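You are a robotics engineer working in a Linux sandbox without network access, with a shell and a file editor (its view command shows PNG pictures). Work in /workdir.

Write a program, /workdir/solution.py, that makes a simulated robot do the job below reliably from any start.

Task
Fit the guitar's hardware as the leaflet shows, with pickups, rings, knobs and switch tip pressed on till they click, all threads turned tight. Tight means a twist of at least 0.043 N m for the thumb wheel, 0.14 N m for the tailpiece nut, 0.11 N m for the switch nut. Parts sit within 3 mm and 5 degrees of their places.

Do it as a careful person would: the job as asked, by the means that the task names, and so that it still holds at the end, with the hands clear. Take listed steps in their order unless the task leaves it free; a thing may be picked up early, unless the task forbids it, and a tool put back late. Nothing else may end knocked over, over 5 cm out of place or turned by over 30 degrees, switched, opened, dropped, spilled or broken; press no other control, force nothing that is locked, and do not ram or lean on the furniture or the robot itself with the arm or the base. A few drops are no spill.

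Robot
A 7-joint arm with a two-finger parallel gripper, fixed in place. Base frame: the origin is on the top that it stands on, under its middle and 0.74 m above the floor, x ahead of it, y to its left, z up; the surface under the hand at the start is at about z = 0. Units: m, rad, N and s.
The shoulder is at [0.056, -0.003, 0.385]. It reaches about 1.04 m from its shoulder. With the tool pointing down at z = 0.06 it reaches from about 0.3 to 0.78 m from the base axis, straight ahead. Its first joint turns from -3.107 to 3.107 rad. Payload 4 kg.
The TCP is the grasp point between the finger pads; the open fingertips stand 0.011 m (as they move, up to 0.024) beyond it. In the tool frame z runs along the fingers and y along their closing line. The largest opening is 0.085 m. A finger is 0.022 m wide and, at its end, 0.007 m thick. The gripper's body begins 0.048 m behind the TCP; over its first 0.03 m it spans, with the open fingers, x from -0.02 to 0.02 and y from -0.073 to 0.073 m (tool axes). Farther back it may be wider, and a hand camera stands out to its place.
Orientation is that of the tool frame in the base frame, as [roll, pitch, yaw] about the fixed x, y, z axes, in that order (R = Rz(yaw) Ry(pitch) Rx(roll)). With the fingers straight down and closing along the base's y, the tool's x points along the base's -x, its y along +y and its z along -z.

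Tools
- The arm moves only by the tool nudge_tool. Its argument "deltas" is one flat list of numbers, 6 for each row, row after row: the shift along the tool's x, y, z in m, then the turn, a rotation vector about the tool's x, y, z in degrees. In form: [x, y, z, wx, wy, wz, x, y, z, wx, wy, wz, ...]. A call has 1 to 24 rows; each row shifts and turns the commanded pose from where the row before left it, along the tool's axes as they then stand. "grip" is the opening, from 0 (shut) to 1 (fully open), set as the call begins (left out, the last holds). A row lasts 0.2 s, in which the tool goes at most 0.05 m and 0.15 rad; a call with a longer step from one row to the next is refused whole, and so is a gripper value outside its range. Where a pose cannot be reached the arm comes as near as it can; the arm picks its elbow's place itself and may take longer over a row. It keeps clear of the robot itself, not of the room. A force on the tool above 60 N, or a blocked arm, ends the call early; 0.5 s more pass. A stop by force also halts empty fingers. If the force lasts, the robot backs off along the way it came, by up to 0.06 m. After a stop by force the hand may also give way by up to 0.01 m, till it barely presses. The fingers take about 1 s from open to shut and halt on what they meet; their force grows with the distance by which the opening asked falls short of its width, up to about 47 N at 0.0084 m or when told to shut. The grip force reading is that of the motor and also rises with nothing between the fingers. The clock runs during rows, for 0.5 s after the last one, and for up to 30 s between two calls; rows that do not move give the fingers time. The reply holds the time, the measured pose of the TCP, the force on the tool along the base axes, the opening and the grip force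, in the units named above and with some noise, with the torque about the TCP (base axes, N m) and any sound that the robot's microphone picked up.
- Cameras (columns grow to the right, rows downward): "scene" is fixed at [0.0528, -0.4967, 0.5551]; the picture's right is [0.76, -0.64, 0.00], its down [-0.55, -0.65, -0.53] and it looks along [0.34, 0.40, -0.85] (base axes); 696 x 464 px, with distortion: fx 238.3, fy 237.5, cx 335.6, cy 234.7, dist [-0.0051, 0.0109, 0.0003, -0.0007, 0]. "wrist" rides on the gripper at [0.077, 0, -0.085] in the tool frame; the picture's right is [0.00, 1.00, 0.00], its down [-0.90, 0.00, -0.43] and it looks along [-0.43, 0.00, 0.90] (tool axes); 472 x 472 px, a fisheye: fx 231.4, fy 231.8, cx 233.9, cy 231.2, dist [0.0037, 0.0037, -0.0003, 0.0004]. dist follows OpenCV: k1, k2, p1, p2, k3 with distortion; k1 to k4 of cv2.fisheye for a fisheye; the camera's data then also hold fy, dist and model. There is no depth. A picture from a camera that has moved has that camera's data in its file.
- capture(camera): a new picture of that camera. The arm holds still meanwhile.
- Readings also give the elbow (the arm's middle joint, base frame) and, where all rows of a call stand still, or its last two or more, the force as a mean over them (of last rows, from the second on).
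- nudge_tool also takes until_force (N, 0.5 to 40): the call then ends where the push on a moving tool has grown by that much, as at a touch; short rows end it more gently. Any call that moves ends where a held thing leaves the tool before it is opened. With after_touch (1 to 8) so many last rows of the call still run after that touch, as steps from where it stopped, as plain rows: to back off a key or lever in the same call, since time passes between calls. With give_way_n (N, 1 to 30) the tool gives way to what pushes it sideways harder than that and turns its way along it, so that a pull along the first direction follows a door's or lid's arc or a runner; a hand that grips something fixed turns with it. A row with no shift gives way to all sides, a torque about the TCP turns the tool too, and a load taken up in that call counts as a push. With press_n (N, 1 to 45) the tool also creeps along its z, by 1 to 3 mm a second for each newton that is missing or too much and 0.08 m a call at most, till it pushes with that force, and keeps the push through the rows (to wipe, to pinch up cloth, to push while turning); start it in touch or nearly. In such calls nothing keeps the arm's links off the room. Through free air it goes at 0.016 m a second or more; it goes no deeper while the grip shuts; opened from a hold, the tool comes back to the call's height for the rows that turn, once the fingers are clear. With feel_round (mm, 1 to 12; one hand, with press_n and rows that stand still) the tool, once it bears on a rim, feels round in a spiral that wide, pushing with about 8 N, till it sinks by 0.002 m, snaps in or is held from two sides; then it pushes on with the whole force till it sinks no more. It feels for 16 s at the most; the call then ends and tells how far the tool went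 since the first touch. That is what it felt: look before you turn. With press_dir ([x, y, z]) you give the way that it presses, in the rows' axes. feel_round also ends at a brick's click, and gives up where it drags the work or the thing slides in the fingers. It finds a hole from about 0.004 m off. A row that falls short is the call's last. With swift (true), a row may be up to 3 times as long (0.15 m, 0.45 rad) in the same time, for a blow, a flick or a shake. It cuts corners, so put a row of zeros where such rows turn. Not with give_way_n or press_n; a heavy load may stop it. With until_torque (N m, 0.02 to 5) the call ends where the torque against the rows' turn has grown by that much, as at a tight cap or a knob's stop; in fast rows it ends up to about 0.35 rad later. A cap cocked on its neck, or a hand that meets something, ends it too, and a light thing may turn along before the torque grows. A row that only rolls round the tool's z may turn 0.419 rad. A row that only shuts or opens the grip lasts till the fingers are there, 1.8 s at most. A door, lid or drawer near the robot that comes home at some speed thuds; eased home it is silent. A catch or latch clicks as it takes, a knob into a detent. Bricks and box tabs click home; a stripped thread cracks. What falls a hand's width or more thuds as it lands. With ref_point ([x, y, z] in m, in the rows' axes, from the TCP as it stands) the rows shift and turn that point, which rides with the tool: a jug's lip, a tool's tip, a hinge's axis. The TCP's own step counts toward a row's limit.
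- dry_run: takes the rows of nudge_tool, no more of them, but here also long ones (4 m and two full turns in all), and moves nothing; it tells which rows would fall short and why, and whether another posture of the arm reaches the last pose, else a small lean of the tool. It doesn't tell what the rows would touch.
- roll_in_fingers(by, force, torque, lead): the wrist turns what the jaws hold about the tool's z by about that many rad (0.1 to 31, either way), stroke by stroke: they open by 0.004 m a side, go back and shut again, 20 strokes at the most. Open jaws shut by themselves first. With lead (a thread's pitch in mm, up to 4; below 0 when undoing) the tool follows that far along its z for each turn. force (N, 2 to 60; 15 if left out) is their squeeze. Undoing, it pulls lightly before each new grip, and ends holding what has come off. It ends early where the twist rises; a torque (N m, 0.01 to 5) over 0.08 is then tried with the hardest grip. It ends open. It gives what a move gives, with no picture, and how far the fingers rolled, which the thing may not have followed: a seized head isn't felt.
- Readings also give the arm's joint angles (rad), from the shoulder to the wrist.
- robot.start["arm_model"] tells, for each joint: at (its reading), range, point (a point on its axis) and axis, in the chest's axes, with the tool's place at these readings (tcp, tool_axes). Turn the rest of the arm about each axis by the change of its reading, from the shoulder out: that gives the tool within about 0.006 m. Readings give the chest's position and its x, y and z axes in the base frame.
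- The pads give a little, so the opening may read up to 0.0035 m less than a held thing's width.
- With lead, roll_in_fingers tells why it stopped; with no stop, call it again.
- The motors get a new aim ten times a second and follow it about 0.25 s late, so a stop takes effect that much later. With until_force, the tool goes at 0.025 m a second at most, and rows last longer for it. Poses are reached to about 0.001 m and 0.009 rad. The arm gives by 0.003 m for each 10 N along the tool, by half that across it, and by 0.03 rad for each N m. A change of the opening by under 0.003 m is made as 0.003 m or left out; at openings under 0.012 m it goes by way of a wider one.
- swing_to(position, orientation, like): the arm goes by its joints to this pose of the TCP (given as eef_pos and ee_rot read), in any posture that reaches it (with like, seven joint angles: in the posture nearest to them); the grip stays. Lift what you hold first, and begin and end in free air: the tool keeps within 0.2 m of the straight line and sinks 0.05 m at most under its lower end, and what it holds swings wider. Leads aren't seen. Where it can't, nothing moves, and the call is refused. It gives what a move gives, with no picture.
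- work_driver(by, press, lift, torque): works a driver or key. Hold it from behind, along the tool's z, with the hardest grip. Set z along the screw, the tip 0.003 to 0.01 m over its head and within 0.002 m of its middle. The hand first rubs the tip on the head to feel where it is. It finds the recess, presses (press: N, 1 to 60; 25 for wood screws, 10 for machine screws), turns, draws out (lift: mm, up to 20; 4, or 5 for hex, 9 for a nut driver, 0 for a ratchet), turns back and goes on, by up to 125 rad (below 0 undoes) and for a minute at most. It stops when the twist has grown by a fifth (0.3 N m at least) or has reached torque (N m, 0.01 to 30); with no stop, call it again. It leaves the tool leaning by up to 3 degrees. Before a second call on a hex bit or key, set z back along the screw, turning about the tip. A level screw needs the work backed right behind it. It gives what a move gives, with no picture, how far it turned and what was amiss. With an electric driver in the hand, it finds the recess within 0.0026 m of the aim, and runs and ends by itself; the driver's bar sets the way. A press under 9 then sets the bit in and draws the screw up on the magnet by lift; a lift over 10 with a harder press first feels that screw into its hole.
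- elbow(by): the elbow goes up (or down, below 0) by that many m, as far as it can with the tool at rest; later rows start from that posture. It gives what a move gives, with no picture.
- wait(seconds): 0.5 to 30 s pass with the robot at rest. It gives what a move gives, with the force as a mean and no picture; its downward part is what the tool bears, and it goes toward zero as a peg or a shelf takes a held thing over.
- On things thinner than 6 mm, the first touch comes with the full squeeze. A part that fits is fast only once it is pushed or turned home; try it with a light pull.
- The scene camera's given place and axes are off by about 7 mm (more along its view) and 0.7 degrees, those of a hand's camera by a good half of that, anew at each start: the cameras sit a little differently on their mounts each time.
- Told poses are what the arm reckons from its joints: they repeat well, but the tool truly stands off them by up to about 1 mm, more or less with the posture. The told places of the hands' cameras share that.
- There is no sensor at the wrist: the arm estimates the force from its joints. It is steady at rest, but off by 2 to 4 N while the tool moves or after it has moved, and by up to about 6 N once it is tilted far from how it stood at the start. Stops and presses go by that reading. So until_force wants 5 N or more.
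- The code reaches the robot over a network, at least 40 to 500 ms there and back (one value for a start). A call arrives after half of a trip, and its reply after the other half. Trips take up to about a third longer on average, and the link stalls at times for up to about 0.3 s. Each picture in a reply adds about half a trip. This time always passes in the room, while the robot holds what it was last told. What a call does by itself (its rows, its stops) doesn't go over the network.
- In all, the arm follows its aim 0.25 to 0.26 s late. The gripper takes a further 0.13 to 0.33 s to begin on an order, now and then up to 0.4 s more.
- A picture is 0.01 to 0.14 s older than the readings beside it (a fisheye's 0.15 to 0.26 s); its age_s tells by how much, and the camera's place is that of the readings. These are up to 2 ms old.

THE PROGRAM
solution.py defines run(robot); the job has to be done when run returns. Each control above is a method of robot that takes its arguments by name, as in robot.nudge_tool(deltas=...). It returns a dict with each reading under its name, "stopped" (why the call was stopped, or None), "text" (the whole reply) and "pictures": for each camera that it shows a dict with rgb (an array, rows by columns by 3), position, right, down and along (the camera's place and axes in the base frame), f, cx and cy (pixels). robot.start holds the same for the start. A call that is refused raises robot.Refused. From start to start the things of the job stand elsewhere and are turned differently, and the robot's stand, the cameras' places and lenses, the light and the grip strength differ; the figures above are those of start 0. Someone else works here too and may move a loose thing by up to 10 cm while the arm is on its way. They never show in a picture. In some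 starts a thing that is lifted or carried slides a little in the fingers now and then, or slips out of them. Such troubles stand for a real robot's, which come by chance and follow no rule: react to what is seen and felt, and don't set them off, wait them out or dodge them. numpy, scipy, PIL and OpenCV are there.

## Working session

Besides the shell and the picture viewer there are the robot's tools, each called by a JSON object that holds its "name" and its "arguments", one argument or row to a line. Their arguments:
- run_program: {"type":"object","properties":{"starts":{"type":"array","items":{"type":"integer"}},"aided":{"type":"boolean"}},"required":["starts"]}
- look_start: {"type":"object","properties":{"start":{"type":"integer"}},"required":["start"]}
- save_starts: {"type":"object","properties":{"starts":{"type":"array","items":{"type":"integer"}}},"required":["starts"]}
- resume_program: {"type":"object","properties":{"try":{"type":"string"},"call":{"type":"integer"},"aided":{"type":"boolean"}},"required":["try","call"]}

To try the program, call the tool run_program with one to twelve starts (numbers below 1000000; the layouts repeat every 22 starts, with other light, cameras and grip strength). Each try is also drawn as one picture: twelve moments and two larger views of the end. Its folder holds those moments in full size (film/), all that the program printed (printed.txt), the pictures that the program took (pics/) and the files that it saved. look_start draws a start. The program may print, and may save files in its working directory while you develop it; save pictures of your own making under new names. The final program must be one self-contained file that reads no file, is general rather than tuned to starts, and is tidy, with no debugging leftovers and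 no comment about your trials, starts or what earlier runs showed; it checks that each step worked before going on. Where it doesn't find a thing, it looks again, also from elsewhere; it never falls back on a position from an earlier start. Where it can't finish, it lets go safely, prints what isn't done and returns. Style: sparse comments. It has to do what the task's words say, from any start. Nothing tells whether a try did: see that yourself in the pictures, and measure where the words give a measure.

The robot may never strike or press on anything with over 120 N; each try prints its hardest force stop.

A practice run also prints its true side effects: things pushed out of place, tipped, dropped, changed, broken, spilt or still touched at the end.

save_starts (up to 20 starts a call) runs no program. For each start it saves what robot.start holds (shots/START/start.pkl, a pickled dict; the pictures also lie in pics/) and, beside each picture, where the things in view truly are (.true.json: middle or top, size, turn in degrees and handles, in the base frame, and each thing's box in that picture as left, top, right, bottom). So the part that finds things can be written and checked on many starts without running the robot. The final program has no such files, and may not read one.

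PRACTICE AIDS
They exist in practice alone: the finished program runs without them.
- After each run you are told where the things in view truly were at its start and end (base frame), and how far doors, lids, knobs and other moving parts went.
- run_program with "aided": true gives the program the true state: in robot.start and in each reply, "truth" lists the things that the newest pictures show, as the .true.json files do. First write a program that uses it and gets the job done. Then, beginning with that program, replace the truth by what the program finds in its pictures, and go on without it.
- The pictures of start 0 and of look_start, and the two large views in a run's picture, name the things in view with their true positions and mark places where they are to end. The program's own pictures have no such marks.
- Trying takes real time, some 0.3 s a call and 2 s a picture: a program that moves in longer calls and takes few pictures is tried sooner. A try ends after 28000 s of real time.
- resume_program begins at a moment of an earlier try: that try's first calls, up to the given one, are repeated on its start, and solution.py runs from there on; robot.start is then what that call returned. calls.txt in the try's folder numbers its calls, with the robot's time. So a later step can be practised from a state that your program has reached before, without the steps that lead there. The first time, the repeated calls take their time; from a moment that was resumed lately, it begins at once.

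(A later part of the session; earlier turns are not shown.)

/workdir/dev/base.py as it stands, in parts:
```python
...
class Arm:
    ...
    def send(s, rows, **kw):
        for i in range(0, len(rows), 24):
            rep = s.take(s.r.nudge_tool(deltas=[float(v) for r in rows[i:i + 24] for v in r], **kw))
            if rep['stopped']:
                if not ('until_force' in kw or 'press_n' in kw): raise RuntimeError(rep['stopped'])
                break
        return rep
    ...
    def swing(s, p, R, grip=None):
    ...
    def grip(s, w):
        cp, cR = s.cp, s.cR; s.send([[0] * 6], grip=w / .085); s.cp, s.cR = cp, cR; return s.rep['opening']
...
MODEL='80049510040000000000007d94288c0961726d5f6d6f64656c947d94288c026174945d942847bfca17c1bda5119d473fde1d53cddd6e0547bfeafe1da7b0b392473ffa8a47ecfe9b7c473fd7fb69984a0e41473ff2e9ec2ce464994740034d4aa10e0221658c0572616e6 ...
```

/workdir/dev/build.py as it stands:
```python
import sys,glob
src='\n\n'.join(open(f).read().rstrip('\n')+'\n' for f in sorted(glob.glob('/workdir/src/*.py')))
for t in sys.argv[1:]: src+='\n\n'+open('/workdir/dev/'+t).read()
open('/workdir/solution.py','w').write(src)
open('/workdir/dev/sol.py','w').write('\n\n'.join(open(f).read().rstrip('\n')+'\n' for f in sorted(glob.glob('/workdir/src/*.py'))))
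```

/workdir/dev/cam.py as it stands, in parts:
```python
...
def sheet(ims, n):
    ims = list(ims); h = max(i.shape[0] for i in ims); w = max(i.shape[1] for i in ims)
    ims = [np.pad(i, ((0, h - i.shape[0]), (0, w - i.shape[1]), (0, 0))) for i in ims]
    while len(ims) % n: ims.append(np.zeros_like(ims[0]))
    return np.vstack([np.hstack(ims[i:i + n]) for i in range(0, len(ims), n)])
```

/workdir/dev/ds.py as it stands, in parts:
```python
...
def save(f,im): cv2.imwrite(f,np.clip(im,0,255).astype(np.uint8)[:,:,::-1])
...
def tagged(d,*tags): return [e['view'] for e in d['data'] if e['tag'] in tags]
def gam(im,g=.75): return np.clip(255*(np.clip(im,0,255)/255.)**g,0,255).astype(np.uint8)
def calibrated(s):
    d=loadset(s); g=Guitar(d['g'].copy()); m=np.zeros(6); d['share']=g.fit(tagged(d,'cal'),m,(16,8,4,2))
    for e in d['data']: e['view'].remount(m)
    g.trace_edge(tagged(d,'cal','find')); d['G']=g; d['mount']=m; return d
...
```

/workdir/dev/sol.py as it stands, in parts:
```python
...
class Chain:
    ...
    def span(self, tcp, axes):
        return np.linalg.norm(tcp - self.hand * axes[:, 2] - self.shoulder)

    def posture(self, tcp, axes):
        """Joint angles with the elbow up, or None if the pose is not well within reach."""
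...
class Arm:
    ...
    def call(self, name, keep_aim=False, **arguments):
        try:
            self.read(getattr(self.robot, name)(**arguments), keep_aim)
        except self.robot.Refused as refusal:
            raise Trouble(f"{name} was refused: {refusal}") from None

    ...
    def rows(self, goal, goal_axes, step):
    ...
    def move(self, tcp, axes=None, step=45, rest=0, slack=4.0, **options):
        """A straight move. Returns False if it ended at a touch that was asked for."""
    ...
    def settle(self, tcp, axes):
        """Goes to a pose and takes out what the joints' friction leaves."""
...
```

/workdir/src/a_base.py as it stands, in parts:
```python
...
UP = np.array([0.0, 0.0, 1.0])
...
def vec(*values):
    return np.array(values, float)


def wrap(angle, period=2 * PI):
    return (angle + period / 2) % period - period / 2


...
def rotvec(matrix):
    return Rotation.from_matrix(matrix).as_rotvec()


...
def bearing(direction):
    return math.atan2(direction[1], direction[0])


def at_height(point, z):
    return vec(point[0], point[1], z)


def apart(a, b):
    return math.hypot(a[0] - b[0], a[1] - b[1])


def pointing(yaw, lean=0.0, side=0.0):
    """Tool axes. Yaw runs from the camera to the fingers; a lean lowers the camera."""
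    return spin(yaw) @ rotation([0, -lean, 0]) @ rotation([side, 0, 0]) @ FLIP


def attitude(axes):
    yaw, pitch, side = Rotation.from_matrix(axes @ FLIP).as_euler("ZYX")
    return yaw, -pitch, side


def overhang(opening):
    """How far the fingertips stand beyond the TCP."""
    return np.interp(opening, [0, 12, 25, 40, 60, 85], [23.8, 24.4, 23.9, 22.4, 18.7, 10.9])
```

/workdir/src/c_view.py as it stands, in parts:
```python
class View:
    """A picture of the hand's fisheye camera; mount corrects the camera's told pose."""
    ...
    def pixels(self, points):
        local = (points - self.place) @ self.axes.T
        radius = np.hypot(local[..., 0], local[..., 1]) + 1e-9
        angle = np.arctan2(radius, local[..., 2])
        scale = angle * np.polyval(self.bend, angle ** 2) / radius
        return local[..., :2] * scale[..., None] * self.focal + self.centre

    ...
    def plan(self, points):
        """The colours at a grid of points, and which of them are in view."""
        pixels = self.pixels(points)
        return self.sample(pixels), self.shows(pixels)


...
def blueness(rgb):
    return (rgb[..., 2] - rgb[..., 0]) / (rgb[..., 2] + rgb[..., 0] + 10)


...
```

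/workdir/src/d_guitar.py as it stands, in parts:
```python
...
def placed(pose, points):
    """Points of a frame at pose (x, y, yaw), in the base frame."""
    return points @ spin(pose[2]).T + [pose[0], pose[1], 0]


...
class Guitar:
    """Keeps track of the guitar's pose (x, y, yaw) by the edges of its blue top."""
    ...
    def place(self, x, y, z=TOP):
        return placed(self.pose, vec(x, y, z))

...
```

View /workdir/tmp/a.png

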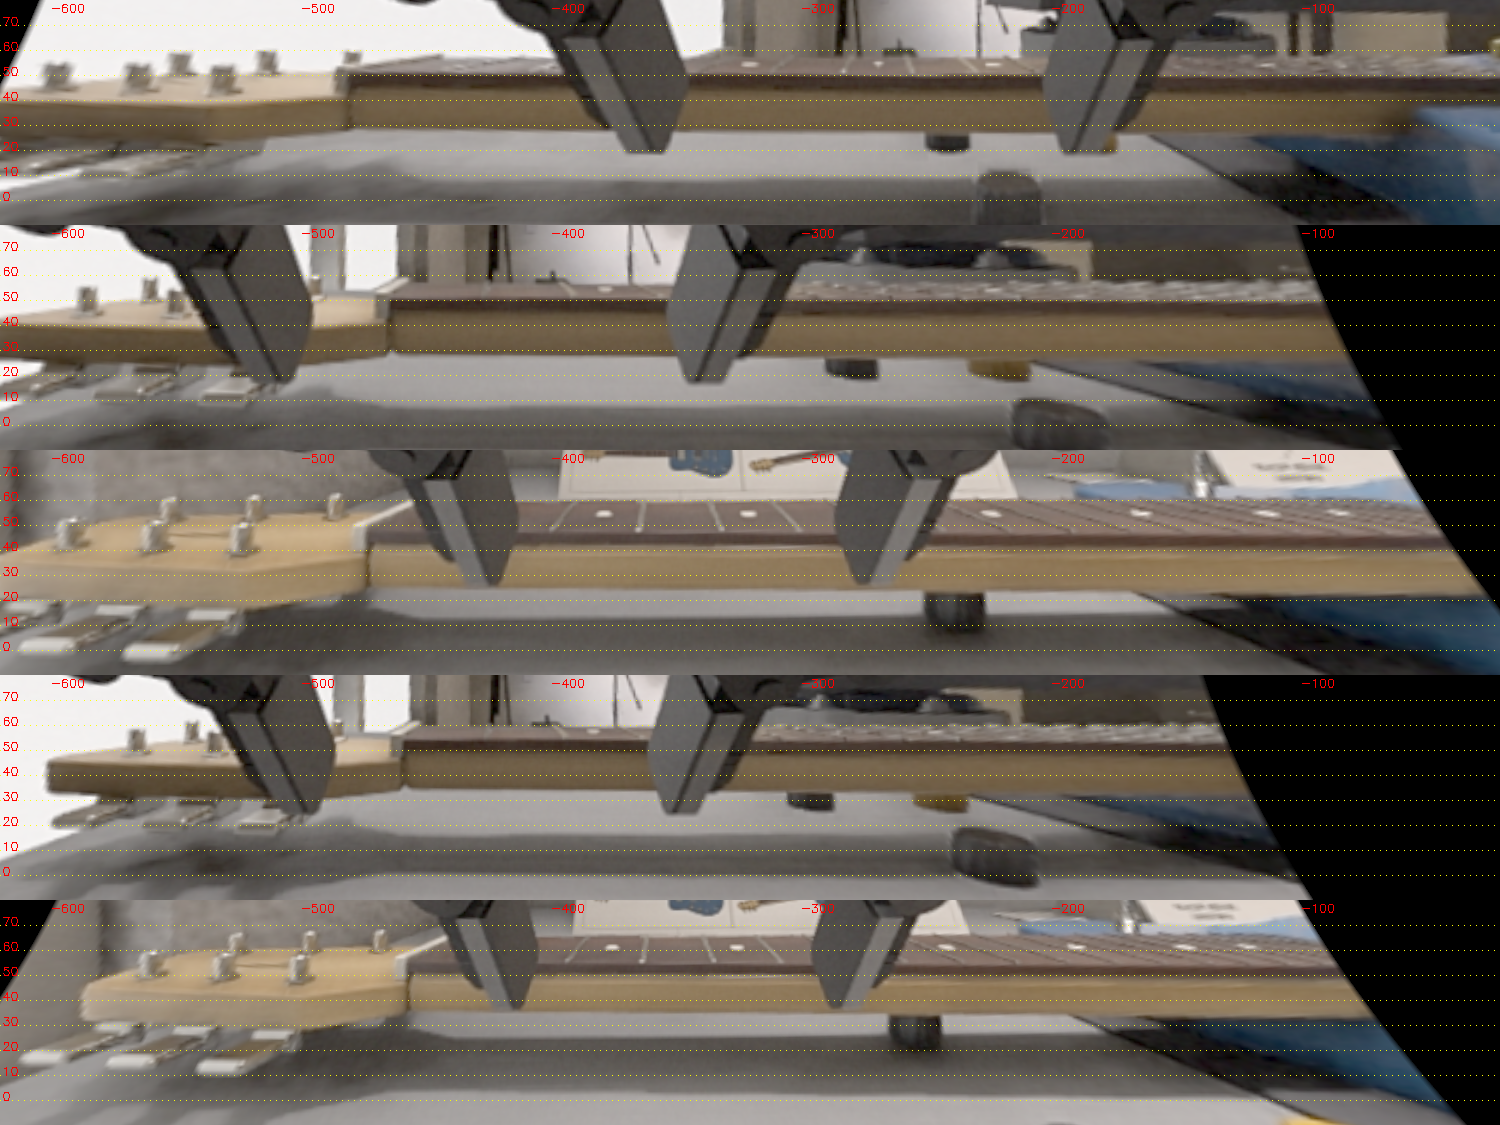

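```bash
cd /workdir
cat > dev/t_lab.py <<'E'
import pickle
np.set_printoptions(suppress=True, linewidth=170, precision=1)
STD = ('time', 'eef_pos', 'ee_rot', 'contact_force', 'torque', 'opening', 'finger_force', 'joint angles', 'elbow', 'joints allow', 'chest', 'mean force')
class Lab(Arm):
    def __init__(s, robot):
        if 'arm_model' not in robot.start:
            st = dict(robot.start if 'eef_pos' in robot.start else robot.wait(seconds=.5)); st.update(pickle.loads(bytes.fromhex(MODEL)))
            class R:
                start = st; Refused = robot.Refused
                def __getattr__(self, k): return getattr(robot, k)
            Arm.__init__(s, R())
        else: Arm.__init__(s, robot)
        s.truth = []; s.n = 0
    def say(s, tag, ref=0):
        print(tag, 'p', s.tcp - ref, 'att', np.degrees(attitude(s.axes)), 'F', s.force, 'w', round(s.opening, 1), 'j3 %.2f j7 %.2f' % (s.joints[2], s.joints[6]), [l for l in s.text.split('\n') if not l.startswith(STD)])
    def look(s):
        s.call("wait", keep_aim=True, seconds=0.5)
        rep = s.robot.capture(camera="wrist"); s.truth = rep.get('truth', [])
        pickle.dump(dict(rep, tcp=s.tcp, axes=s.axes, opening=s.opening), open('g%02d.pkl' % s.n, 'wb')); s.n += 1
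        return View(rep["pictures"]["wrist"], s.opening, s.mount, s.gains)
    def near(s, name, p, say=True):
        t = min([t for t in s.truth if t['name'] == name], key=lambda t: apart(np.array(t['centre']) * 1000, p))
        if say: print('   truth', name, np.array(t['centre']) * 1000 - p, t['yaw'], t['tilt'])
        return np.array(t['centre']) * 1000
    def go(s, p, R, z=150):
        if s.tcp[2] < z - 5: s.move(at_height(s.aim[0], z))
        top = at_height(p, max(z, p[2])); s.swing(top, R, s.chain.posture(top, R))
        if p[2] < z: s.move(p + 15 * UP); s.settle(p, R)
    def inward(s, p): return bearing(s.chain.shoulder - p)
    def feel(s, n=8, mm=3, rows=3):
        s.send([s.STILL] * rows, press_n=n, feel_round=mm, press_dir=(s.aim[1].T @ -UP).tolist())
def tool(point, R, w, below):
    """TCP so that the tool axis passes through point, fingertips `below` it."""
    return point + R[:, 2] * (below - overhang(w))
E
grep "^MODEL" dev/base.py >> dev/t_lab.py
cat > dev/t_x.py <<'E'
def run(robot):
    a = Lab(robot); G = Guitar(vec(303.2, -178.7, 0))
    def roll(name, t, torque, n=4):
        for i in range(n):
            a.call('roll_in_fingers', by=14, torque=torque, lead=.05); a.say('roll', t); txt = a.text
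            a.look(); a.near(name, t)
            if 'stopped' in txt: break
    t = G.place(-37, 150); lean = math.radians(10.5)
    c = vec(168, -335, 19); R = pointing(a.inward(c), lean); a.grip(33)
    a.go(tool(c, R, 19, 2), R); a.grip(11); a.say('grip')
    R = pointing(a.inward(t), lean); a.go(tool(t + 28 * UP, R, 19, 2), R); print('span', a.chain.span(a.tcp, a.axes))
    a.feel(); a.say('feel', t); a.grip(27); a.look(); a.near('thumb wheel', t)
    a.settle(tool(t + 8.5 * UP, R, 19, 3.5), R); a.say('regrasp', t)
    roll('thumb wheel', t, .07)
    a.grip(30); a.move(at_height(a.tcp, 150)); a.look()
E
python dev/build.py t_lab.py t_x.py; cat dev/pr.sh
```

```text
d=$(ls -d /workdir/runs/* | tail -1); cut -c1-${1:-260} $d/printed.txt | sed -e "s/'mean force: [^']*',\? \?//; s/; the commanded pose[^']*//" 
```

{"name": "run_program", "arguments": {
  "starts": [8],
  "aided": true
}}

```text
start 8: the program ran to its end; ended at 81 s after 21 calls; force stops 0; side effects: none; picture: runs/017_start8/film.png
truly, at the start (base frame, m): guitar bridge middle [0.468, -0.38, 0.006], turned 1.0 degrees; guitar tailpiece middle [0.509, -0.322, 0.006], turned 175.0 degrees; switch plate middle [0.168, -0.435, 0.018], turned 90.0 degrees; guitar pickup middle [0.178, 0.333, 0.013], turned 27.0 degrees; pickup ring middle [0.403, -0.37, 0.004], turned -2.0 degrees; guitar pickup middle [0.363, 0.309, 0.013], turned 11.0 degrees; pickup ring middle [-0.001, -0.525, 0.004], turned -81.0 degrees; thumb wheel middle [0.168, -0.335, 0.019], turned -90.0 degrees; tailpiece nut middle [0.095, -0.448, 0.007], turned -25.0 degrees; thumb wheel middle [0.181, -0.37, 0.011], turned -90.0 degrees; tailpiece nut middle [0.002, -0.467, 0.007], turned -25.0 degrees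; volume knob middle [0.233, -0.335, 0.008], turned -90.0 degrees; volume knob middle [0.295, -0.453, 0.008], turned -77.0 degrees; tone knob middle [0.226, -0.427, 0.008], turned -92.0 degrees; tone knob middle [0.298, -0.565, 0.008], turned -84.0 degrees; switch nut middle [0.168, -0.485, 0.02], turned -90.0 degrees
truly, at the end (base frame, m): guitar bridge middle [0.468, -0.38, 0.006], turned 1.0 degrees; guitar tailpiece middle [0.509, -0.322, 0.006], turned 175.0 degrees; switch plate middle [0.168, -0.435, 0.018], turned 90.0 degrees; guitar pickup middle [0.178, 0.333, 0.013], turned 27.0 degrees; pickup ring middle [0.403, -0.37, 0.004], turned -2.0 degrees; guitar pickup middle [0.363, 0.309, 0.013], turned 11.0 degrees; pickup ring middle [-0.001, -0.525, 0.004], turned -81.0 degrees; thumb wheel middle [0.266, -0.029, 0.052], turned -77.0 degrees; tailpiece nut middle [0.095, -0.448, 0.007], turned -25.0 degrees; thumb wheel middle [0.181, -0.37, 0.011], turned -90.0 degrees; tailpiece nut middle [0.002, -0.467, 0.007], turned -25.0 degrees; volume knob middle [0.233, -0.335, 0.008], turned -90.0 degrees; volume knob middle [0.295, -0.453, 0.008], turned -77.0 degrees; tone knob middle [0.226, -0.427, 0.008], turned -92.0 degrees; tone knob middle [0.298, -0.565, 0.008], turned -84.0 degrees; switch nut middle [0.168, -0.485, 0.02], turned -90.0 degrees
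grip p [ 169.4 -338.7   41.1] att [107.8  10.6   0.2] F [ 1.4 -1.1  2.7] w 18.4 j3 0.01 j7 0.00 []
span 268.3714474202232
feel p [ 3.8 -0.7 32.1] att [172.7  10.4  -0.4] F [0.4 1.1 2.3] w 18.4 j3 -0.01 j7 -0.00 ['the tool went since the first touch: [0.0, -0.0001, -0.0001]', 'stopped in row 3: it sank and bears again, or is held from two sides; the commanded pose is now the measured one']
   truth thumb wheel [-0.2 -0.3  9.8] -24.0 0
regrasp p [ 3.9 -0.8 28.8] att [172.1  10.6   0.1] F [0.4 1.1 2.7] w 27.2 j3 0.00 j7 -0.01 []
roll p [ 3.2 -0.5 27. ] att [ -1.6 -10.2   1.2] F [0.3 0.7 2.8] w 28.4 j3 0.52 j7 -1.70 ['fingers rolled: 6.51', 'strokes: 5', 'stopped: the twist at the wrist rose to the torque asked for']
   truth thumb wheel [-0.2 -0.3  8.8] -77.0 0
```

```bash
cd /workdir; cat > dev/t_x.py <<'E'
def run(robot):
    a = Lab(robot); G = Guitar(vec(303.2, -178.7, 0))
    def roll(name, t, n=4, by=14, **kw):
        for i in range(n):
            a.call('roll_in_fingers', by=by, **kw); txt = a.text
            print(kw, 'dz %.1f j3 %.2f' % (a.tcp[2] - t[2], a.joints[2]), [l[:40] for l in a.text.split('\n') if not l.startswith(STD)], end='')
            a.look(); a.near(name, t)
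            if 'stopped' in txt: break
    t = G.place(-37, 150); lean = math.radians(9); R = pointing(a.inward(t), lean)
    a.grip(27); a.go(tool(t + 8 * UP, R, 19, 3), R)
    for i in range(4): roll('thumb wheel', t, torque=.08, force=6, lead=.05, n=1, by=8)
    roll('thumb wheel', t, torque=.08, force=10, lead=.05, n=1)
    roll('thumb wheel', t, torque=.08, force=15, lead=.05, n=1)
    a.grip(30); a.move(at_height(a.tcp, 150))
    t = G.place(37, 150); c = vec(181, -370, 11); R = pointing(bearing(vec(-13, -15)), 0)
    a.grip(29); a.go(tool(c, R, 19, 2), R); a.grip(11); a.say('grip')
    R = pointing(a.inward(t)); a.go(tool(t + 28 * UP, R, 19, 2), R)
    a.feel(); a.say('feel', t); a.grip(27); a.look(); a.near('thumb wheel', t)
    a.settle(tool(t + 8.5 * UP, R, 19, 3.5), R)
    roll('thumb wheel', t, torque=.02, force=6, lead=.05)
    for q in (.03, .043, .06, .08, .1, .13, .16, .2, .25, .3, .4, .5): roll('thumb wheel', t, torque=q, lead=.05, n=1, by=3)
    a.grip(30); a.move(at_height(a.tcp, 150))
E
python dev/build.py t_lab.py t_x.py
```

```text
(no output)
```

{"name": "resume_program", "arguments": {
  "try": "017_start8",
  "call": 20,
  "aided": true
}}

```text
start 8: the program crashed; ended at 248 s after 29 calls; force stops 0; side effects: none; picture: runs/018_start8/film.png
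truly, at the start (base frame, m): guitar bridge middle [0.468, -0.38, 0.006], turned 1.0 degrees; guitar tailpiece middle [0.509, -0.322, 0.006], turned 175.0 degrees; switch plate middle [0.168, -0.435, 0.018], turned 90.0 degrees; guitar pickup middle [0.178, 0.333, 0.013], turned 27.0 degrees; pickup ring middle [0.403, -0.37, 0.004], turned -2.0 degrees; guitar pickup middle [0.363, 0.309, 0.013], turned 11.0 degrees; pickup ring middle [-0.001, -0.525, 0.004], turned -81.0 degrees; thumb wheel middle [0.168, -0.335, 0.019], turned -90.0 degrees; tailpiece nut middle [0.095, -0.448, 0.007], turned -25.0 degrees; thumb wheel middle [0.181, -0.37, 0.011], turned -90.0 degrees; tailpiece nut middle [0.002, -0.467, 0.007], turned -25.0 degrees; volume knob middle [0.233, -0.335, 0.008], turned -90.0 degrees; volume knob middle [0.295, -0.453, 0.008], turned -77.0 degrees; tone knob middle [0.226, -0.427, 0.008], turned -92.0 degrees; tone knob middle [0.298, -0.565, 0.008], turned -84.0 degrees; switch nut middle [0.168, -0.485, 0.02], turned -90.0 degrees
truly, at the end (base frame, m): guitar bridge middle [0.468, -0.38, 0.006], turned 1.0 degrees; guitar tailpiece middle [0.509, -0.322, 0.006], turned 175.0 degrees; switch plate middle [0.168, -0.435, 0.018], turned 90.0 degrees; guitar pickup middle [0.178, 0.333, 0.013], turned 27.0 degrees; pickup ring middle [0.403, -0.37, 0.004], turned -2.0 degrees; guitar pickup middle [0.363, 0.309, 0.013], turned 11.0 degrees; pickup ring middle [-0.001, -0.525, 0.004], turned -81.0 degrees; thumb wheel middle [0.266, -0.029, 0.051], turned 31.0 degrees; tailpiece nut middle [0.095, -0.448, 0.007], turned -25.0 degrees; thumb wheel middle [0.181, -0.37, 0.011], turned -90.0 degrees; tailpiece nut middle [0.002, -0.467,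 0.007], turned -25.0 degrees; volume knob middle [0.233, -0.335, 0.008], turned -90.0 degrees; tone knob middle [0.226, -0.427, 0.008], turned -92.0 degrees; switch nut middle [0.168, -0.485, 0.02], turned -90.0 degrees; switch tip middle [0.493, -0.459, 0.006], turned -125.0 degrees; electric guitar middle [0.301, -0.328, 0.037], turned -90.0 degrees
{'torque': 0.08, 'force': 6, 'lead': 0.05} dz 30.4 j3 0.12 ['fingers rolled: 7.994', 'strokes: 4']   truth thumb wheel [-0.2 -0.3  7.8] 178.0 0
{'torque': 0.08, 'force': 6, 'lead': 0.05} dz 36.4 j3 -0.01 ['fingers rolled: 2.443', 'strokes: 2', 'stopped: the grip shut on nothing']   truth thumb wheel [-0.2 -0.3  7.8] 31.0 0
{'torque': 0.08, 'force': 6, 'lead': 0.05} dz 37.4 j3 -0.05 ['fingers rolled: 0.017', 'strokes: 2', 'stopped: the twist at the wrist rose to ']   truth thumb wheel [-0.2 -0.3  7.8] 31.0 0
{'torque': 0.08, 'force': 6, 'lead': 0.05} dz 37.4 j3 -0.07 ['fingers rolled: 0.017', 'strokes: 6']   truth thumb wheel [-0.2 -0.3  7.8] 31.0 0
{'torque': 0.08, 'force': 10, 'lead': 0.05} dz 37.4 j3 -0.08 ['fingers rolled: 0.0', 'strokes: 0', 'stopped: the wrist has no room to roll']   truth thumb wheel [-0.2 -0.3  7.8] 31.0 0
{'torque': 0.08, 'force': 15, 'lead': 0.05} dz 37.4 j3 -0.08 ['fingers rolled: 0.0', 'strokes: 0', 'stopped: the wrist has no room to roll']   truth thumb wheel [-0.2 -0.3  7.8] 31.0 0
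Traceback (most recent call last):
  File "solution.py", line 469, in run
    a.grip(30); a.move(at_height(a.tcp, 150))
                ~~~~~~^^^^^^^^^^^^^^^^^^^^^^^
  File "solution.py", line 179, in move
    raise Trouble(f"the hand fell short ({self.stopped})")
<run_path>.Trouble: the hand fell short (None)
```

```bash
cd /workdir; bash dev/pr.sh 240
```

```text
{'torque': 0.08, 'force': 6, 'lead': 0.05} dz 30.4 j3 0.12 ['fingers rolled: 7.994', 'strokes: 4']   truth thumb wheel [-0.2 -0.3  7.8] 178.0 0
{'torque': 0.08, 'force': 6, 'lead': 0.05} dz 36.4 j3 -0.01 ['fingers rolled: 2.443', 'strokes: 2', 'stopped: the grip shut on nothing']   truth thumb wheel [-0.2 -0.3  7.8] 31.0 0
{'torque': 0.08, 'force': 6, 'lead': 0.05} dz 37.4 j3 -0.05 ['fingers rolled: 0.017', 'strokes: 2', 'stopped: the twist at the wrist rose to ']   truth thumb wheel [-0.2 -0.3  7.8] 31.0 0
{'torque': 0.08, 'force': 6, 'lead': 0.05} dz 37.4 j3 -0.07 ['fingers rolled: 0.017', 'strokes: 6']   truth thumb wheel [-0.2 -0.3  7.8] 31.0 0
{'torque': 0.08, 'force': 10, 'lead': 0.05} dz 37.4 j3 -0.08 ['fingers rolled: 0.0', 'strokes: 0', 'stopped: the wrist has no room to roll']   truth thumb wheel [-0.2 -0.3  7.8] 31.0 0
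{'torque': 0.08, 'force': 15, 'lead': 0.05} dz 37.4 j3 -0.08 ['fingers rolled: 0.0', 'strokes: 0', 'stopped: the wrist has no room to roll']   truth thumb wheel [-0.2 -0.3  7.8] 31.0 0
Traceback (most recent call last):
  File "solution.py", line 469, in run
    a.grip(30); a.move(at_height(a.tcp, 150))
                ~~~~~~^^^^^^^^^^^^^^^^^^^^^^^
  File "solution.py", line 179, in move
    raise Trouble(f"the hand fell short ({self.stopped})")
<run_path>.Trouble: the hand fell short (None)
```

```bash
cd /workdir
cat > dev/t_x.py <<'E'
def run(robot):
    a = Lab(robot); G = Guitar(vec(303.2, -178.7, 0))
    def roll(name, t, n=4, by=14, **kw):
        for i in range(n):
            a.call('roll_in_fingers', by=by, **kw); txt = a.text
            print(kw['torque'], 'dz %.1f' % (a.tcp[2] - t[2]), [l[:40] for l in a.text.split('\n') if not l.startswith(STD)], end='')
            a.look(); a.near(name, t)
            if 'stopped' in txt: break
        return txt
    t = G.place(37, 150); c = vec(181, -370, 11); R = pointing(bearing(vec(-13, -15)), 0)
    a.grip(29); a.go(tool(c, R, 19, 2), R); a.grip(11); a.say('grip')
    R = pointing(a.inward(t)); a.go(tool(t + 28 * UP, R, 19, 2), R)
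    a.feel(); a.say('feel', t); a.grip(27); a.look(); a.near('thumb wheel', t)
    a.settle(tool(t + 8.5 * UP, R, 19, 3.5), R)
    roll('thumb wheel', t, torque=.02, force=6, lead=.05)
    for q in (.03, .043, .06, .08, .1, .13, .16, .2, .25, .3, .4, .5, .7):
        if 'crack' in roll('thumb wheel', t, torque=q, lead=.05, n=1, by=3): break
    a.grip(30); a.move(at_height(a.tcp, 150))
E
python dev/build.py t_lab.py t_x.py
```

```text
(no output)
```

{"name": "resume_program", "arguments": {
  "try": "017_start8",
  "call": 20,
  "aided": true
}}

```text
start 8: the program ran to its end; ended at 529 s after 64 calls; force stops 0; side effects: none; picture: runs/019_start8/film.png
truly, at the start (base frame, m): guitar bridge middle [0.468, -0.38, 0.006], turned 1.0 degrees; guitar tailpiece middle [0.509, -0.322, 0.006], turned 175.0 degrees; switch plate middle [0.168, -0.435, 0.018], turned 90.0 degrees; guitar pickup middle [0.178, 0.333, 0.013], turned 27.0 degrees; pickup ring middle [0.403, -0.37, 0.004], turned -2.0 degrees; guitar pickup middle [0.363, 0.309, 0.013], turned 11.0 degrees; pickup ring middle [-0.001, -0.525, 0.004], turned -81.0 degrees; thumb wheel middle [0.168, -0.335, 0.019], turned -90.0 degrees; tailpiece nut middle [0.095, -0.448, 0.007], turned -25.0 degrees; thumb wheel middle [0.181, -0.37, 0.011], turned -90.0 degrees; tailpiece nut middle [0.002, -0.467, 0.007], turned -25.0 degrees; volume knob middle [0.233, -0.335, 0.008], turned -90.0 degrees; volume knob middle [0.295, -0.453, 0.008], turned -77.0 degrees; tone knob middle [0.226, -0.427, 0.008], turned -92.0 degrees; tone knob middle [0.298, -0.565, 0.008], turned -84.0 degrees; switch nut middle [0.168, -0.485, 0.02], turned -90.0 degrees
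truly, at the end (base frame, m): guitar bridge middle [0.468, -0.38, 0.006], turned 1.0 degrees; guitar tailpiece middle [0.509, -0.322, 0.006], turned 175.0 degrees; switch plate middle [0.168, -0.435, 0.018], turned 90.0 degrees; guitar pickup middle [0.178, 0.333, 0.013], turned 27.0 degrees; pickup ring middle [0.403, -0.37, 0.004], turned -2.0 degrees; guitar pickup middle [0.363, 0.309, 0.013], turned 11.0 degrees; pickup ring middle [-0.001, -0.525, 0.004], turned -81.0 degrees; thumb wheel middle [0.267, -0.029, 0.052], turned -77.0 degrees; tailpiece nut middle [0.095, -0.448, 0.007], turned -25.0 degrees; thumb wheel middle [0.341, -0.029, 0.05], turned -145.0 degrees; tailpiece nut middle [0.002, -0.467, 0.007], turned -25.0 degrees; volume knob middle [0.233, -0.335, 0.008], turned -90.0 degrees; tone knob middle [0.226, -0.427, 0.008], turned -92.0 degrees; switch nut middle [0.168, -0.485, 0.02], turned -90.0 degrees; switch tip middle [0.493, -0.459, 0.006], turned -125.0 degrees; electric guitar middle [0.301, -0.328, 0.037], turned -90.0 degrees
grip p [ 180.6 -370.3   32.7] att [-131.     0.1    0.2] F [ 0.9 -0.4  1.7] w 18.8 j3 -0.01 j7 2.06 []
feel p [-0.1  0.2 31.8] att [174.2   0.3   0.1] F [-0.1 -0.6  1.6] w 18.4 j3 0.00 j7 0.02 ['the tool went since the first touch: [-0.0001, 0.0, -0.0133]', 'stopped in row 3: it sank and bears again, or is held from two sides; the commanded pose is now the measured one']
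   truth thumb wheel [-0.2 -0.3  9.8] -144.0 0
0.02 dz 27.0 ['fingers rolled: 6.074', 'strokes: 8']   truth thumb wheel [-0.2 -0.3  9.8] -133.0 0
0.02 dz 25.4 ['fingers rolled: 13.247', 'strokes: 5']   truth thumb wheel [-0.2 -0.3  7.8] -171.0 0
0.02 dz 24.9 ['fingers rolled: 5.219', 'strokes: 6', 'stopped: the twist at the wrist rose to ']   truth thumb wheel [-0.2 -0.3  6.8] -123.0 0
0.03 dz 24.9 ['fingers rolled: 0.035', 'strokes: 2', 'stopped: the twist at the wrist rose to ']   truth thumb wheel [-0.2 -0.3  6.8] -126.0 0
0.043 dz 24.8 ['fingers rolled: 0.035', 'strokes: 2', 'stopped: the twist at the wrist rose to ']   truth thumb wheel [-0.2 -0.3  6.8] -128.0 0
0.06 dz 24.8 ['fingers rolled: 0.035', 'strokes: 2', 'stopped: the twist at the wrist rose to ']   truth thumb wheel [-0.2 -0.3  6.8] -134.0 0
0.08 dz 24.6 ['fingers rolled: 0.035', 'strokes: 2', 'stopped: the twist at the wrist rose to ']   truth thumb wheel [-0.2 -0.3  6.8] -143.0 0
0.1 dz 24.2 ['fingers rolled: 0.035', 'strokes: 2', 'stopped: the twist at the wrist rose to ']   truth thumb wheel [-0.2 -0.3  6.8] -142.0 0
0.13 dz 24.1 ['fingers rolled: 0.035', 'strokes: 2', 'stopped: the twist at the wrist rose to ']   truth thumb wheel [-0.2 -0.3  6.8] -142.0 0
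0.16 dz 24.0 ['fingers rolled: 0.035', 'strokes: 2', 'stopped: the twist at the wrist rose to ']   truth thumb wheel [-0.2 -0.3  6.8] -142.0 0
0.2 dz 24.1 ['fingers rolled: 0.14', 'strokes: 2', 'stopped: the twist at the wrist rose to ']   truth thumb wheel [-0.2 -0.3  6.8] -144.0 0
0.25 dz 24.0 ['fingers rolled: 0.035', 'strokes: 2', 'stopped: the twist at the wrist rose to ']   truth thumb wheel [-0.2 -0.3  6.8] -141.0 0
0.3 dz 23.9 ['fingers rolled: 0.192', 'strokes: 2', 'stopped: the twist at the wrist rose to ']   truth thumb wheel [-0.2 -0.3  6.8] -143.0 0
0.4 dz 24.2 ['fingers rolled: 3.002', 'strokes: 2']   truth thumb wheel [-0.2 -0.3  6.8] -145.0 0
0.5 dz 24.2 ['fingers rolled: 3.002', 'strokes: 3']   truth thumb wheel [-0.2 -0.3  6.8] -145.0 0
0.7 dz 23.8 ['fingers rolled: 3.002', 'strokes: 3']   truth thumb wheel [ 0.8 -0.3  6.8] -145.0 0
```

```bash
cd /workdir
cat > dev/t_x.py <<'E'
def run(robot):
    a = Lab(robot); G = Guitar(vec(303.2, -178.7, 0))
    def cone(name, t, h, w, below, squeeze, torque, n, lean=.27, half=1.05):
        pt = t + h * UP; y0 = a.inward(t); hits = 0
        R = pointing(y0 + half, lean); a.grip(w + 9); a.go(tool(pt, R, w, below), R); print('span', a.chain.span(a.tcp, a.axes))
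        ref = [0, 0, float(overhang(w) - below) / 1000]; k = math.ceil(2 * half / .145); axis = R.T @ -UP
        for i in range(n):
            a.send([a.STILL] + [[0, 0, 0, *np.degrees(axis * 2 * half / k)]] * k, grip=max(0, w - squeeze) / 85, ref_point=ref, until_torque=torque)
            y = wrap(attitude(a.axes)[0] - y0); hits += bool(a.stopped)
            print(i, 'turned %.2f' % (half - y), 'pt', a.tcp + a.axes[:, 2] * ref[2] * 1000 - pt, 'F', a.force, 'w %.1f j3 %.2f' % (a.opening, a.joints[2]), [l[:70] for l in a.text.split('\n') if not l.startswith(STD)], end='')
            a.grip(w + 9)
            (tcp, axes), rows = a.aim, []
            m = math.ceil((half - y) / .14) + 1
            for j in range(1, m + 1):
                R2 = pointing(y0 + y + (half - y) * j / m, lean); p2 = tool(pt, R2, w, below)
                rows.append([*(axes.T @ (p2 - tcp) / 1000), *np.degrees(rotvec(axes.T @ R2))]); tcp, axes = p2, R2
            a.send(rows); a.look(); a.near(name, t)
            a.settle(tcp, axes)
            if hits > 2: break
        a.move(at_height(a.tcp, 150))
    cone('thumb wheel', G.place(-37, 150), 8, 19, 3, 4, .1, 14)
E
python dev/build.py t_lab.py t_x.py
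```

```text
(no output)
```

{"name": "resume_program", "arguments": {
  "try": "019_start8",
  "call": 64,
  "aided": true
}}

```text
start 8: the program ran to its end; ended at 479 s after 47 calls; force stops 0; side effects: none; picture: runs/020_start8/film.png
truly, at the start (base frame, m): guitar bridge middle [0.468, -0.38, 0.006], turned 1.0 degrees; guitar tailpiece middle [0.509, -0.322, 0.006], turned 175.0 degrees; switch plate middle [0.168, -0.435, 0.018], turned 90.0 degrees; guitar pickup middle [0.178, 0.333, 0.013], turned 27.0 degrees; pickup ring middle [0.403, -0.37, 0.004], turned -2.0 degrees; guitar pickup middle [0.363, 0.309, 0.013], turned 11.0 degrees; pickup ring middle [-0.001, -0.525, 0.004], turned -81.0 degrees; thumb wheel middle [0.168, -0.335, 0.019], turned -90.0 degrees; tailpiece nut middle [0.095, -0.448, 0.007], turned -25.0 degrees; thumb wheel middle [0.181, -0.37, 0.011], turned -90.0 degrees; tailpiece nut middle [0.002, -0.467, 0.007], turned -25.0 degrees; volume knob middle [0.233, -0.335, 0.008], turned -90.0 degrees; volume knob middle [0.295, -0.453, 0.008], turned -77.0 degrees; tone knob middle [0.226, -0.427, 0.008], turned -92.0 degrees; tone knob middle [0.298, -0.565, 0.008], turned -84.0 degrees; switch nut middle [0.168, -0.485, 0.02], turned -90.0 degrees
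truly, at the end (base frame, m): guitar bridge middle [0.468, -0.38, 0.006], turned 1.0 degrees; guitar tailpiece middle [0.509, -0.322, 0.006], turned 175.0 degrees; switch plate middle [0.168, -0.435, 0.018], turned 90.0 degrees; pickup ring middle [0.403, -0.37, 0.004], turned -2.0 degrees; guitar pickup middle [0.363, 0.309, 0.013], turned 11.0 degrees; pickup ring middle [-0.001, -0.525, 0.004], turned -81.0 degrees; thumb wheel middle [0.266, -0.029, 0.052], turned 27.0 degrees; tailpiece nut middle [0.095, -0.448, 0.007], turned -25.0 degrees; thumb wheel middle [0.34, -0.029, 0.05], turned -142.0 degrees; tailpiece nut middle [0.002, -0.467, 0.007], turned -25.0 degrees; volume knob middle [0.233, -0.335, 0.008], turned -90.0 degrees; tone knob middle [0.226, -0.427, 0.008], turned -92.0 degrees; switch nut middle [0.168, -0.485, 0.02], turned -90.0 degrees; switch tip middle [0.493, -0.459, 0.006], turned -125.0 degrees; electric guitar middle [0.301, -0.328, 0.037], turned -90.0 degrees; guitar plan middle [0.625, 0.064, 0.133], turned -92.0 degrees
span 264.23628984373624
0 turned 0.18 pt [ 0.2 -0.  -0.1] F [-1.2 -0.1  1.9] w 18.8 j3 0.11 ['stopped in row 4: the torque grew by the amount asked; the commanded p']   truth thumb wheel [-0.2 -0.3  8.8] -88.0 0
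1 turned 2.10 pt [ 0.4 -0.1 -0.2] F [1.7 2.2 2.9] w 18.4 j3 -0.21 []   truth thumb wheel [-0.2 -0.3  8.8] 155.0 0
2 turned 0.11 pt [-0.  -0.6 -0.1] F [-0.4 -0.4  1.9] w 18.4 j3 0.15 ['stopped in row 4: the torque grew by the amount asked; the commanded p']   truth thumb wheel [-0.2 -0.3  8.8] 149.0 0
3 turned 2.10 pt [ 0.4 -0.1 -0.5] F [ 0.2 -2.1  0.8] w 18.8 j3 -0.20 []   truth thumb wheel [-0.2 -0.3  8.8] 30.0 0
4 turned 0.06 pt [ 0.1 -0.2  0.3] F [ 0.3 -0.3  1.1] w 18.8 j3 0.16 ['stopped in row 2: the torque grew by the amount asked; the commanded p']   truth thumb wheel [-0.2 -0.3  8.8] 27.0 0
```

```bash
cd /workdir; cat > dev/t_x.py <<'E'
def run(robot):
    a = Lab(robot); G = Guitar(vec(303.2, -178.7, 0))
    def tq(n=3):
        o = []
        for _ in range(n): r = robot.wait(seconds=.5); o.append(r['torque'][2])
        return o
    def cone(name, t, h, w, below, squeeze, n, lean=.27, half=1.05):
        pt = t + h * UP; y0 = a.inward(t); hits = 0
        R = pointing(y0 + half, lean); a.grip(w + 9); a.go(tool(pt, R, w, below), R)
        ref = [0, 0, float(overhang(w) - below) / 1000]; k = math.ceil(2 * half / .145); axis = R.T @ -UP
        for i in range(n):
            a.send([a.STILL] + [[0, 0, 0, *np.degrees(axis * 2 * half / k)]] * k, grip=max(0, w - squeeze) / 85, ref_point=ref)
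            y = wrap(attitude(a.axes)[0] - y0); t1 = tq(); F = a.force; e = a.tcp + a.axes[:, 2] * ref[2] * 1000 - pt
            a.grip(w + 9); t2 = tq()
            print(i, '%.3f' % (half - y), e, F, 'j3 %.2f' % a.joints[2], t1, t2, end='')
            a.send([[0, 0, 0, *np.degrees(-axis * 2 * half / k)]] * k, ref_point=ref); print(a.tcp + a.axes[:, 2] * ref[2] * 1000 - pt, end=''); a.look(); a.near(name, t)
        a.move(at_height(a.tcp, 150))
    cone('thumb wheel', G.place(-37, 150), 8, 19, 3, 10, 11)
E
python dev/build.py t_lab.py t_x.py
```

```text
(no output)
```

{"name": "resume_program", "arguments": {
  "try": "020_start8",
  "call": 111,
  "aided": true
}}

```text
start 8: the program ran to its end; ended at 694 s after 130 calls; force stops 0; side effects: none; picture: runs/021_start8/film.png
truly, at the start (base frame, m): guitar bridge middle [0.468, -0.38, 0.006], turned 1.0 degrees; guitar tailpiece middle [0.509, -0.322, 0.006], turned 175.0 degrees; switch plate middle [0.168, -0.435, 0.018], turned 90.0 degrees; guitar pickup middle [0.178, 0.333, 0.013], turned 27.0 degrees; pickup ring middle [0.403, -0.37, 0.004], turned -2.0 degrees; guitar pickup middle [0.363, 0.309, 0.013], turned 11.0 degrees; pickup ring middle [-0.001, -0.525, 0.004], turned -81.0 degrees; thumb wheel middle [0.168, -0.335, 0.019], turned -90.0 degrees; tailpiece nut middle [0.095, -0.448, 0.007], turned -25.0 degrees; thumb wheel middle [0.181, -0.37, 0.011], turned -90.0 degrees; tailpiece nut middle [0.002, -0.467, 0.007], turned -25.0 degrees; volume knob middle [0.233, -0.335, 0.008], turned -90.0 degrees; volume knob middle [0.295, -0.453, 0.008], turned -77.0 degrees; tone knob middle [0.226, -0.427, 0.008], turned -92.0 degrees; tone knob middle [0.298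, -0.565, 0.008], turned -84.0 degrees; switch nut middle [0.168, -0.485, 0.02], turned -90.0 degrees
truly, at the end (base frame, m): guitar bridge middle [0.468, -0.38, 0.006], turned 1.0 degrees; guitar tailpiece middle [0.509, -0.322, 0.006], turned 175.0 degrees; switch plate middle [0.168, -0.435, 0.018], turned 90.0 degrees; pickup ring middle [0.403, -0.37, 0.004], turned -2.0 degrees; guitar pickup middle [0.363, 0.309, 0.013], turned 11.0 degrees; pickup ring middle [-0.001, -0.525, 0.004], turned -81.0 degrees; thumb wheel middle [0.266, -0.029, 0.05], turned -26.0 degrees; tailpiece nut middle [0.095, -0.448, 0.007], turned -25.0 degrees; thumb wheel middle [0.34, -0.029, 0.05], turned -142.0 degrees; tailpiece nut middle [0.002, -0.467, 0.007], turned -25.0 degrees; volume knob middle [0.233, -0.335, 0.008], turned -90.0 degrees; tone knob middle [0.226, -0.427, 0.008], turned -92.0 degrees; switch nut middle [0.168, -0.485, 0.02], turned -90.0 degrees; switch tip middle [0.493, -0.459, 0.006], turned -125.0 degrees; electric guitar middle [0.301, -0.328, 0.037], turned -90.0 degrees; guitar plan middle [0.625, 0.064, 0.133], turned -92.0 degrees
0 2.105 [ 0.1  0.4 -0.5] [2.5 4.9 2. ] j3 -0.20 [0.3, 0.29, 0.3] [0.35, 0.34, 0.34][-0.2 -0.1 -0.6]   truth thumb wheel [-0.2 -0.3  8.8] -81.0 0
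1 2.110 [ 0.1 -0.2 -1. ] [2.9 3.1 1.9] j3 -0.21 [0.3, 0.31, 0.3] [0.23, 0.23, 0.24][-0.2 -0.7 -0.1]   truth thumb wheel [-0.2 -0.3  7.8] 158.0 0
2 2.110 [-0.1  0.4 -0.2] [1.2 2.7 1.6] j3 -0.20 [0.22, 0.23, 0.25] [0.11, 0.11, 0.11][-0.1 -0.5 -0.6]   truth thumb wheel [-0.2 -0.3  7.8] 37.0 0
3 2.107 [ 0.   0.6 -0.7] [0.7 4.1 3. ] j3 -0.21 [0.25, 0.25, 0.25] [0.19, 0.18, 0.18][-0.9  0.1 -0.2]   truth thumb wheel [-0.2 -0.3  7.8] -83.0 0
4 2.106 [ 0.   0.4 -0.2] [1.8 4.  1.4] j3 -0.21 [0.2, 0.22, 0.22] [0.19, 0.2, 0.2][-0.5  0.1 -0.3]   truth thumb wheel [-0.2 -0.3  7.8] 157.0 0
5 2.106 [ 0.3  0.3 -0.5] [1.9 3.  2.4] j3 -0.21 [0.16, 0.17, 0.18] [0.22, 0.21, 0.21][-0.2 -0.4  0. ]   truth thumb wheel [-0.2 -0.3  6.8] 36.0 0
6 2.103 [ 0.3 -0.2 -0.2] [ 1.3 -0.4  1.6] j3 -0.21 [-0.01, -0.02, -0.01] [0.08, 0.08, 0.08][-0.7 -0.3 -0.8]   truth thumb wheel [-0.2 -0.3  6.8] -26.0 0
7 2.101 [ 0.5 -0.5 -0.8] [2.5 2.2 1.3] j3 -0.20 [0.23, 0.13, 0.11] [0.21, 0.21, 0.21][-0.4 -0.8 -0.9]   truth thumb wheel [-0.2 -0.3  6.8] -26.0 0
8 2.105 [ 0.5 -0.8 -1. ] [ 1.8 -2.2  1.3] j3 -0.21 [0.03, 0.04, 0.06] [0.24, 0.23, 0.25][-0.8 -0.1 -0.6]   truth thumb wheel [-0.2 -0.3  6.8] -26.0 0
9 2.105 [ 0.7 -0.7 -0.5] [2.2 1.2 2.1] j3 -0.21 [0.14, 0.09, 0.1] [0.12, 0.11, 0.11][-0.  -0.1 -0.7]   truth thumb wheel [-0.2 -0.3  6.8] -26.0 0
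10 2.101 [ 0.4 -0.2 -1. ] [1.7 1.8 2. ] j3 -0.20 [0.4, 0.29, 0.27] [0.11, 0.1, 0.1][ 0.1 -0.8 -0.6]   truth thumb wheel [-0.2 -0.3  6.8] -26.0 0
```

```bash
cd /workdir
cat > /tmp/v.py <<'E'
import sys; sys.path.insert(0,'/workdir/dev')
from ds import *
ims=[]
for s in (8,3):
    d=calibrated(s); g=d['G']
    X,Y=np.meshgrid(np.arange(-450,330,1.75),np.arange(-700,620,1.75),indexing='ij'); P=placed(g.pose,np.dstack([X,Y,0*X]))
    st=[]
    for v in tagged(d,'survey','find'):
        rgb,sh=v.plan(P); sh&=np.linalg.norm(P-v.place,axis=-1)<1.7*v.place[2]; rgb[~sh]=np.nan; st.append(rgb)
    m=np.nan_to_num(np.nanmedian(st,0)); ims.append(gam(m,.85))
    b=blueness(m); ims.append(np.dstack([np.clip(128+b*1000,0,255)]*3).astype(np.uint8))
save('/workdir/tmp/a.png',sheet(ims,2))
E
python /tmp/v.py 2>&1 | grep -v Warn | tail -22
```

```text
  m=np.nan_to_num(np.nanmedian(st,0)); ims.append(gam(m,.85))
```

View /workdir/tmp/a.png

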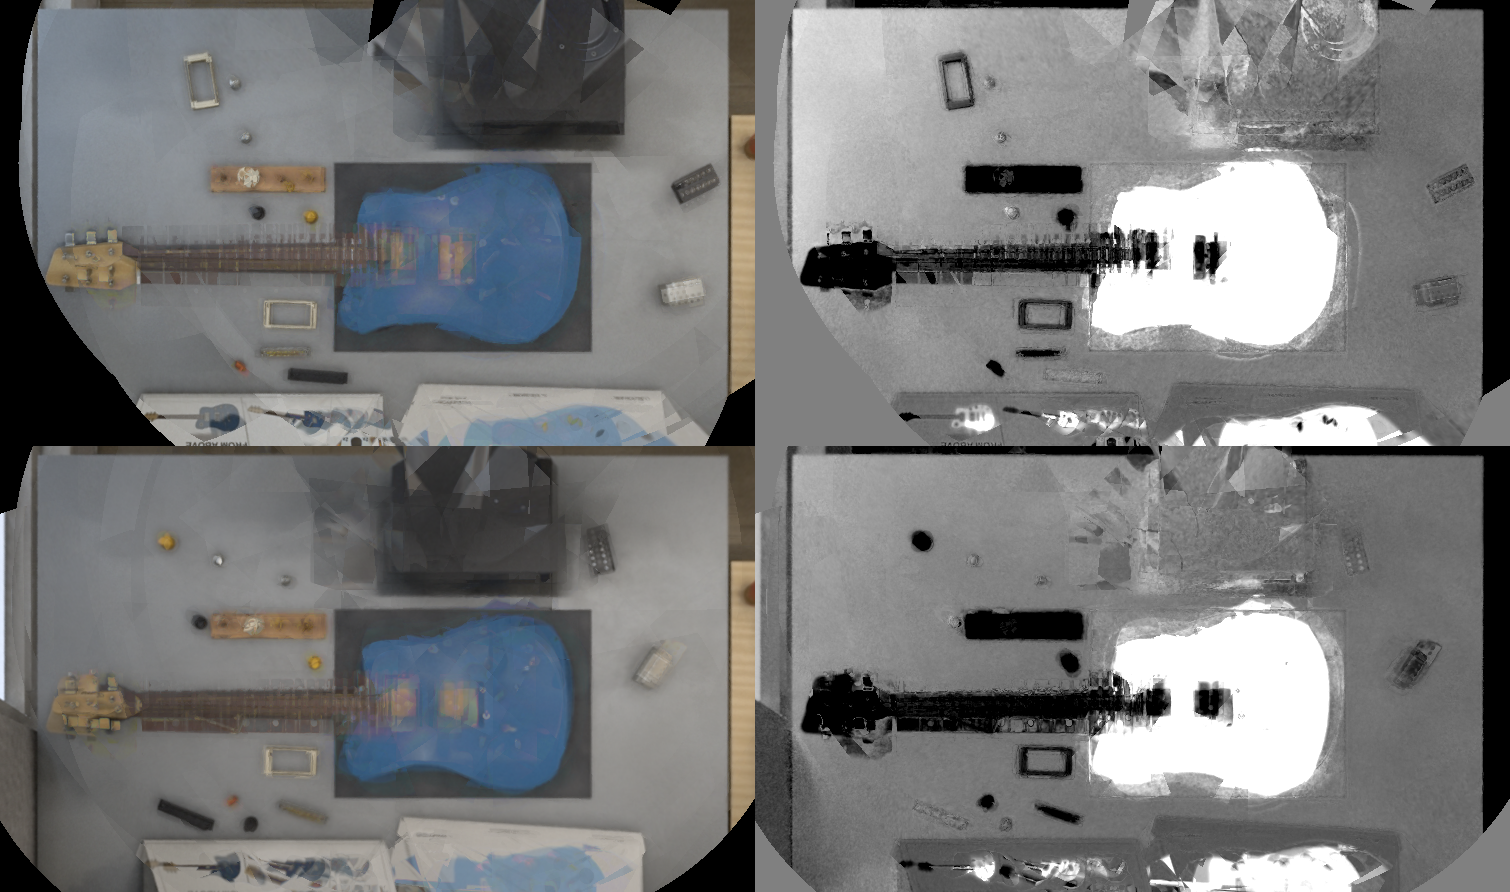

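```bash
cd /workdir; cat > /tmp/v.py <<'E'
import sys; sys.path.insert(0,'/workdir/dev')
from ds import *
rows={}
for s in (2,3,5,8):
    d=calibrated(s)
    for e in d['data']:
        if e['tag']!='close': continue
        t=e['part']; v=e['view']; c=v.pixels(np.array(t['centre'])*1000); big=max(t['size'])>.05
        r=72 if big else 27
        im=cv2.getRectSubPix(v.rgb,(2*r,2*r),tuple(map(float,c))); im=cv2.resize(im,(216,216) if big else (108,108),interpolation=cv2.INTER_CUBIC)
        rows.setdefault(t['name'],[]).append(gam(im,.9))
small=[]
for n in ('thumb wheel','tailpiece nut','volume knob','tone knob'): small+=(rows[n]+[rows[n][0]*0]*14)[:14]
small+=(rows['switch nut']+[rows[n][0]*0]*8)[:8]+rows['switch plate'][:6]
small+=rows['switch tip']
big=[]
for n in ('guitar bridge','guitar tailpiece'): big+=(rows[n]+[rows[n][0]*0]*7)[:7]
big+=rows['guitar pickup'][1:15:2]+rows['pickup ring'][2:16:2]
save('/workdir/tmp/a.png',np.vstack([sheet(small,14),sheet(big,7)]))
E
python /tmp/v.py 2>&1 | grep -v Warn | tail -22
```

```text
(no output)
```

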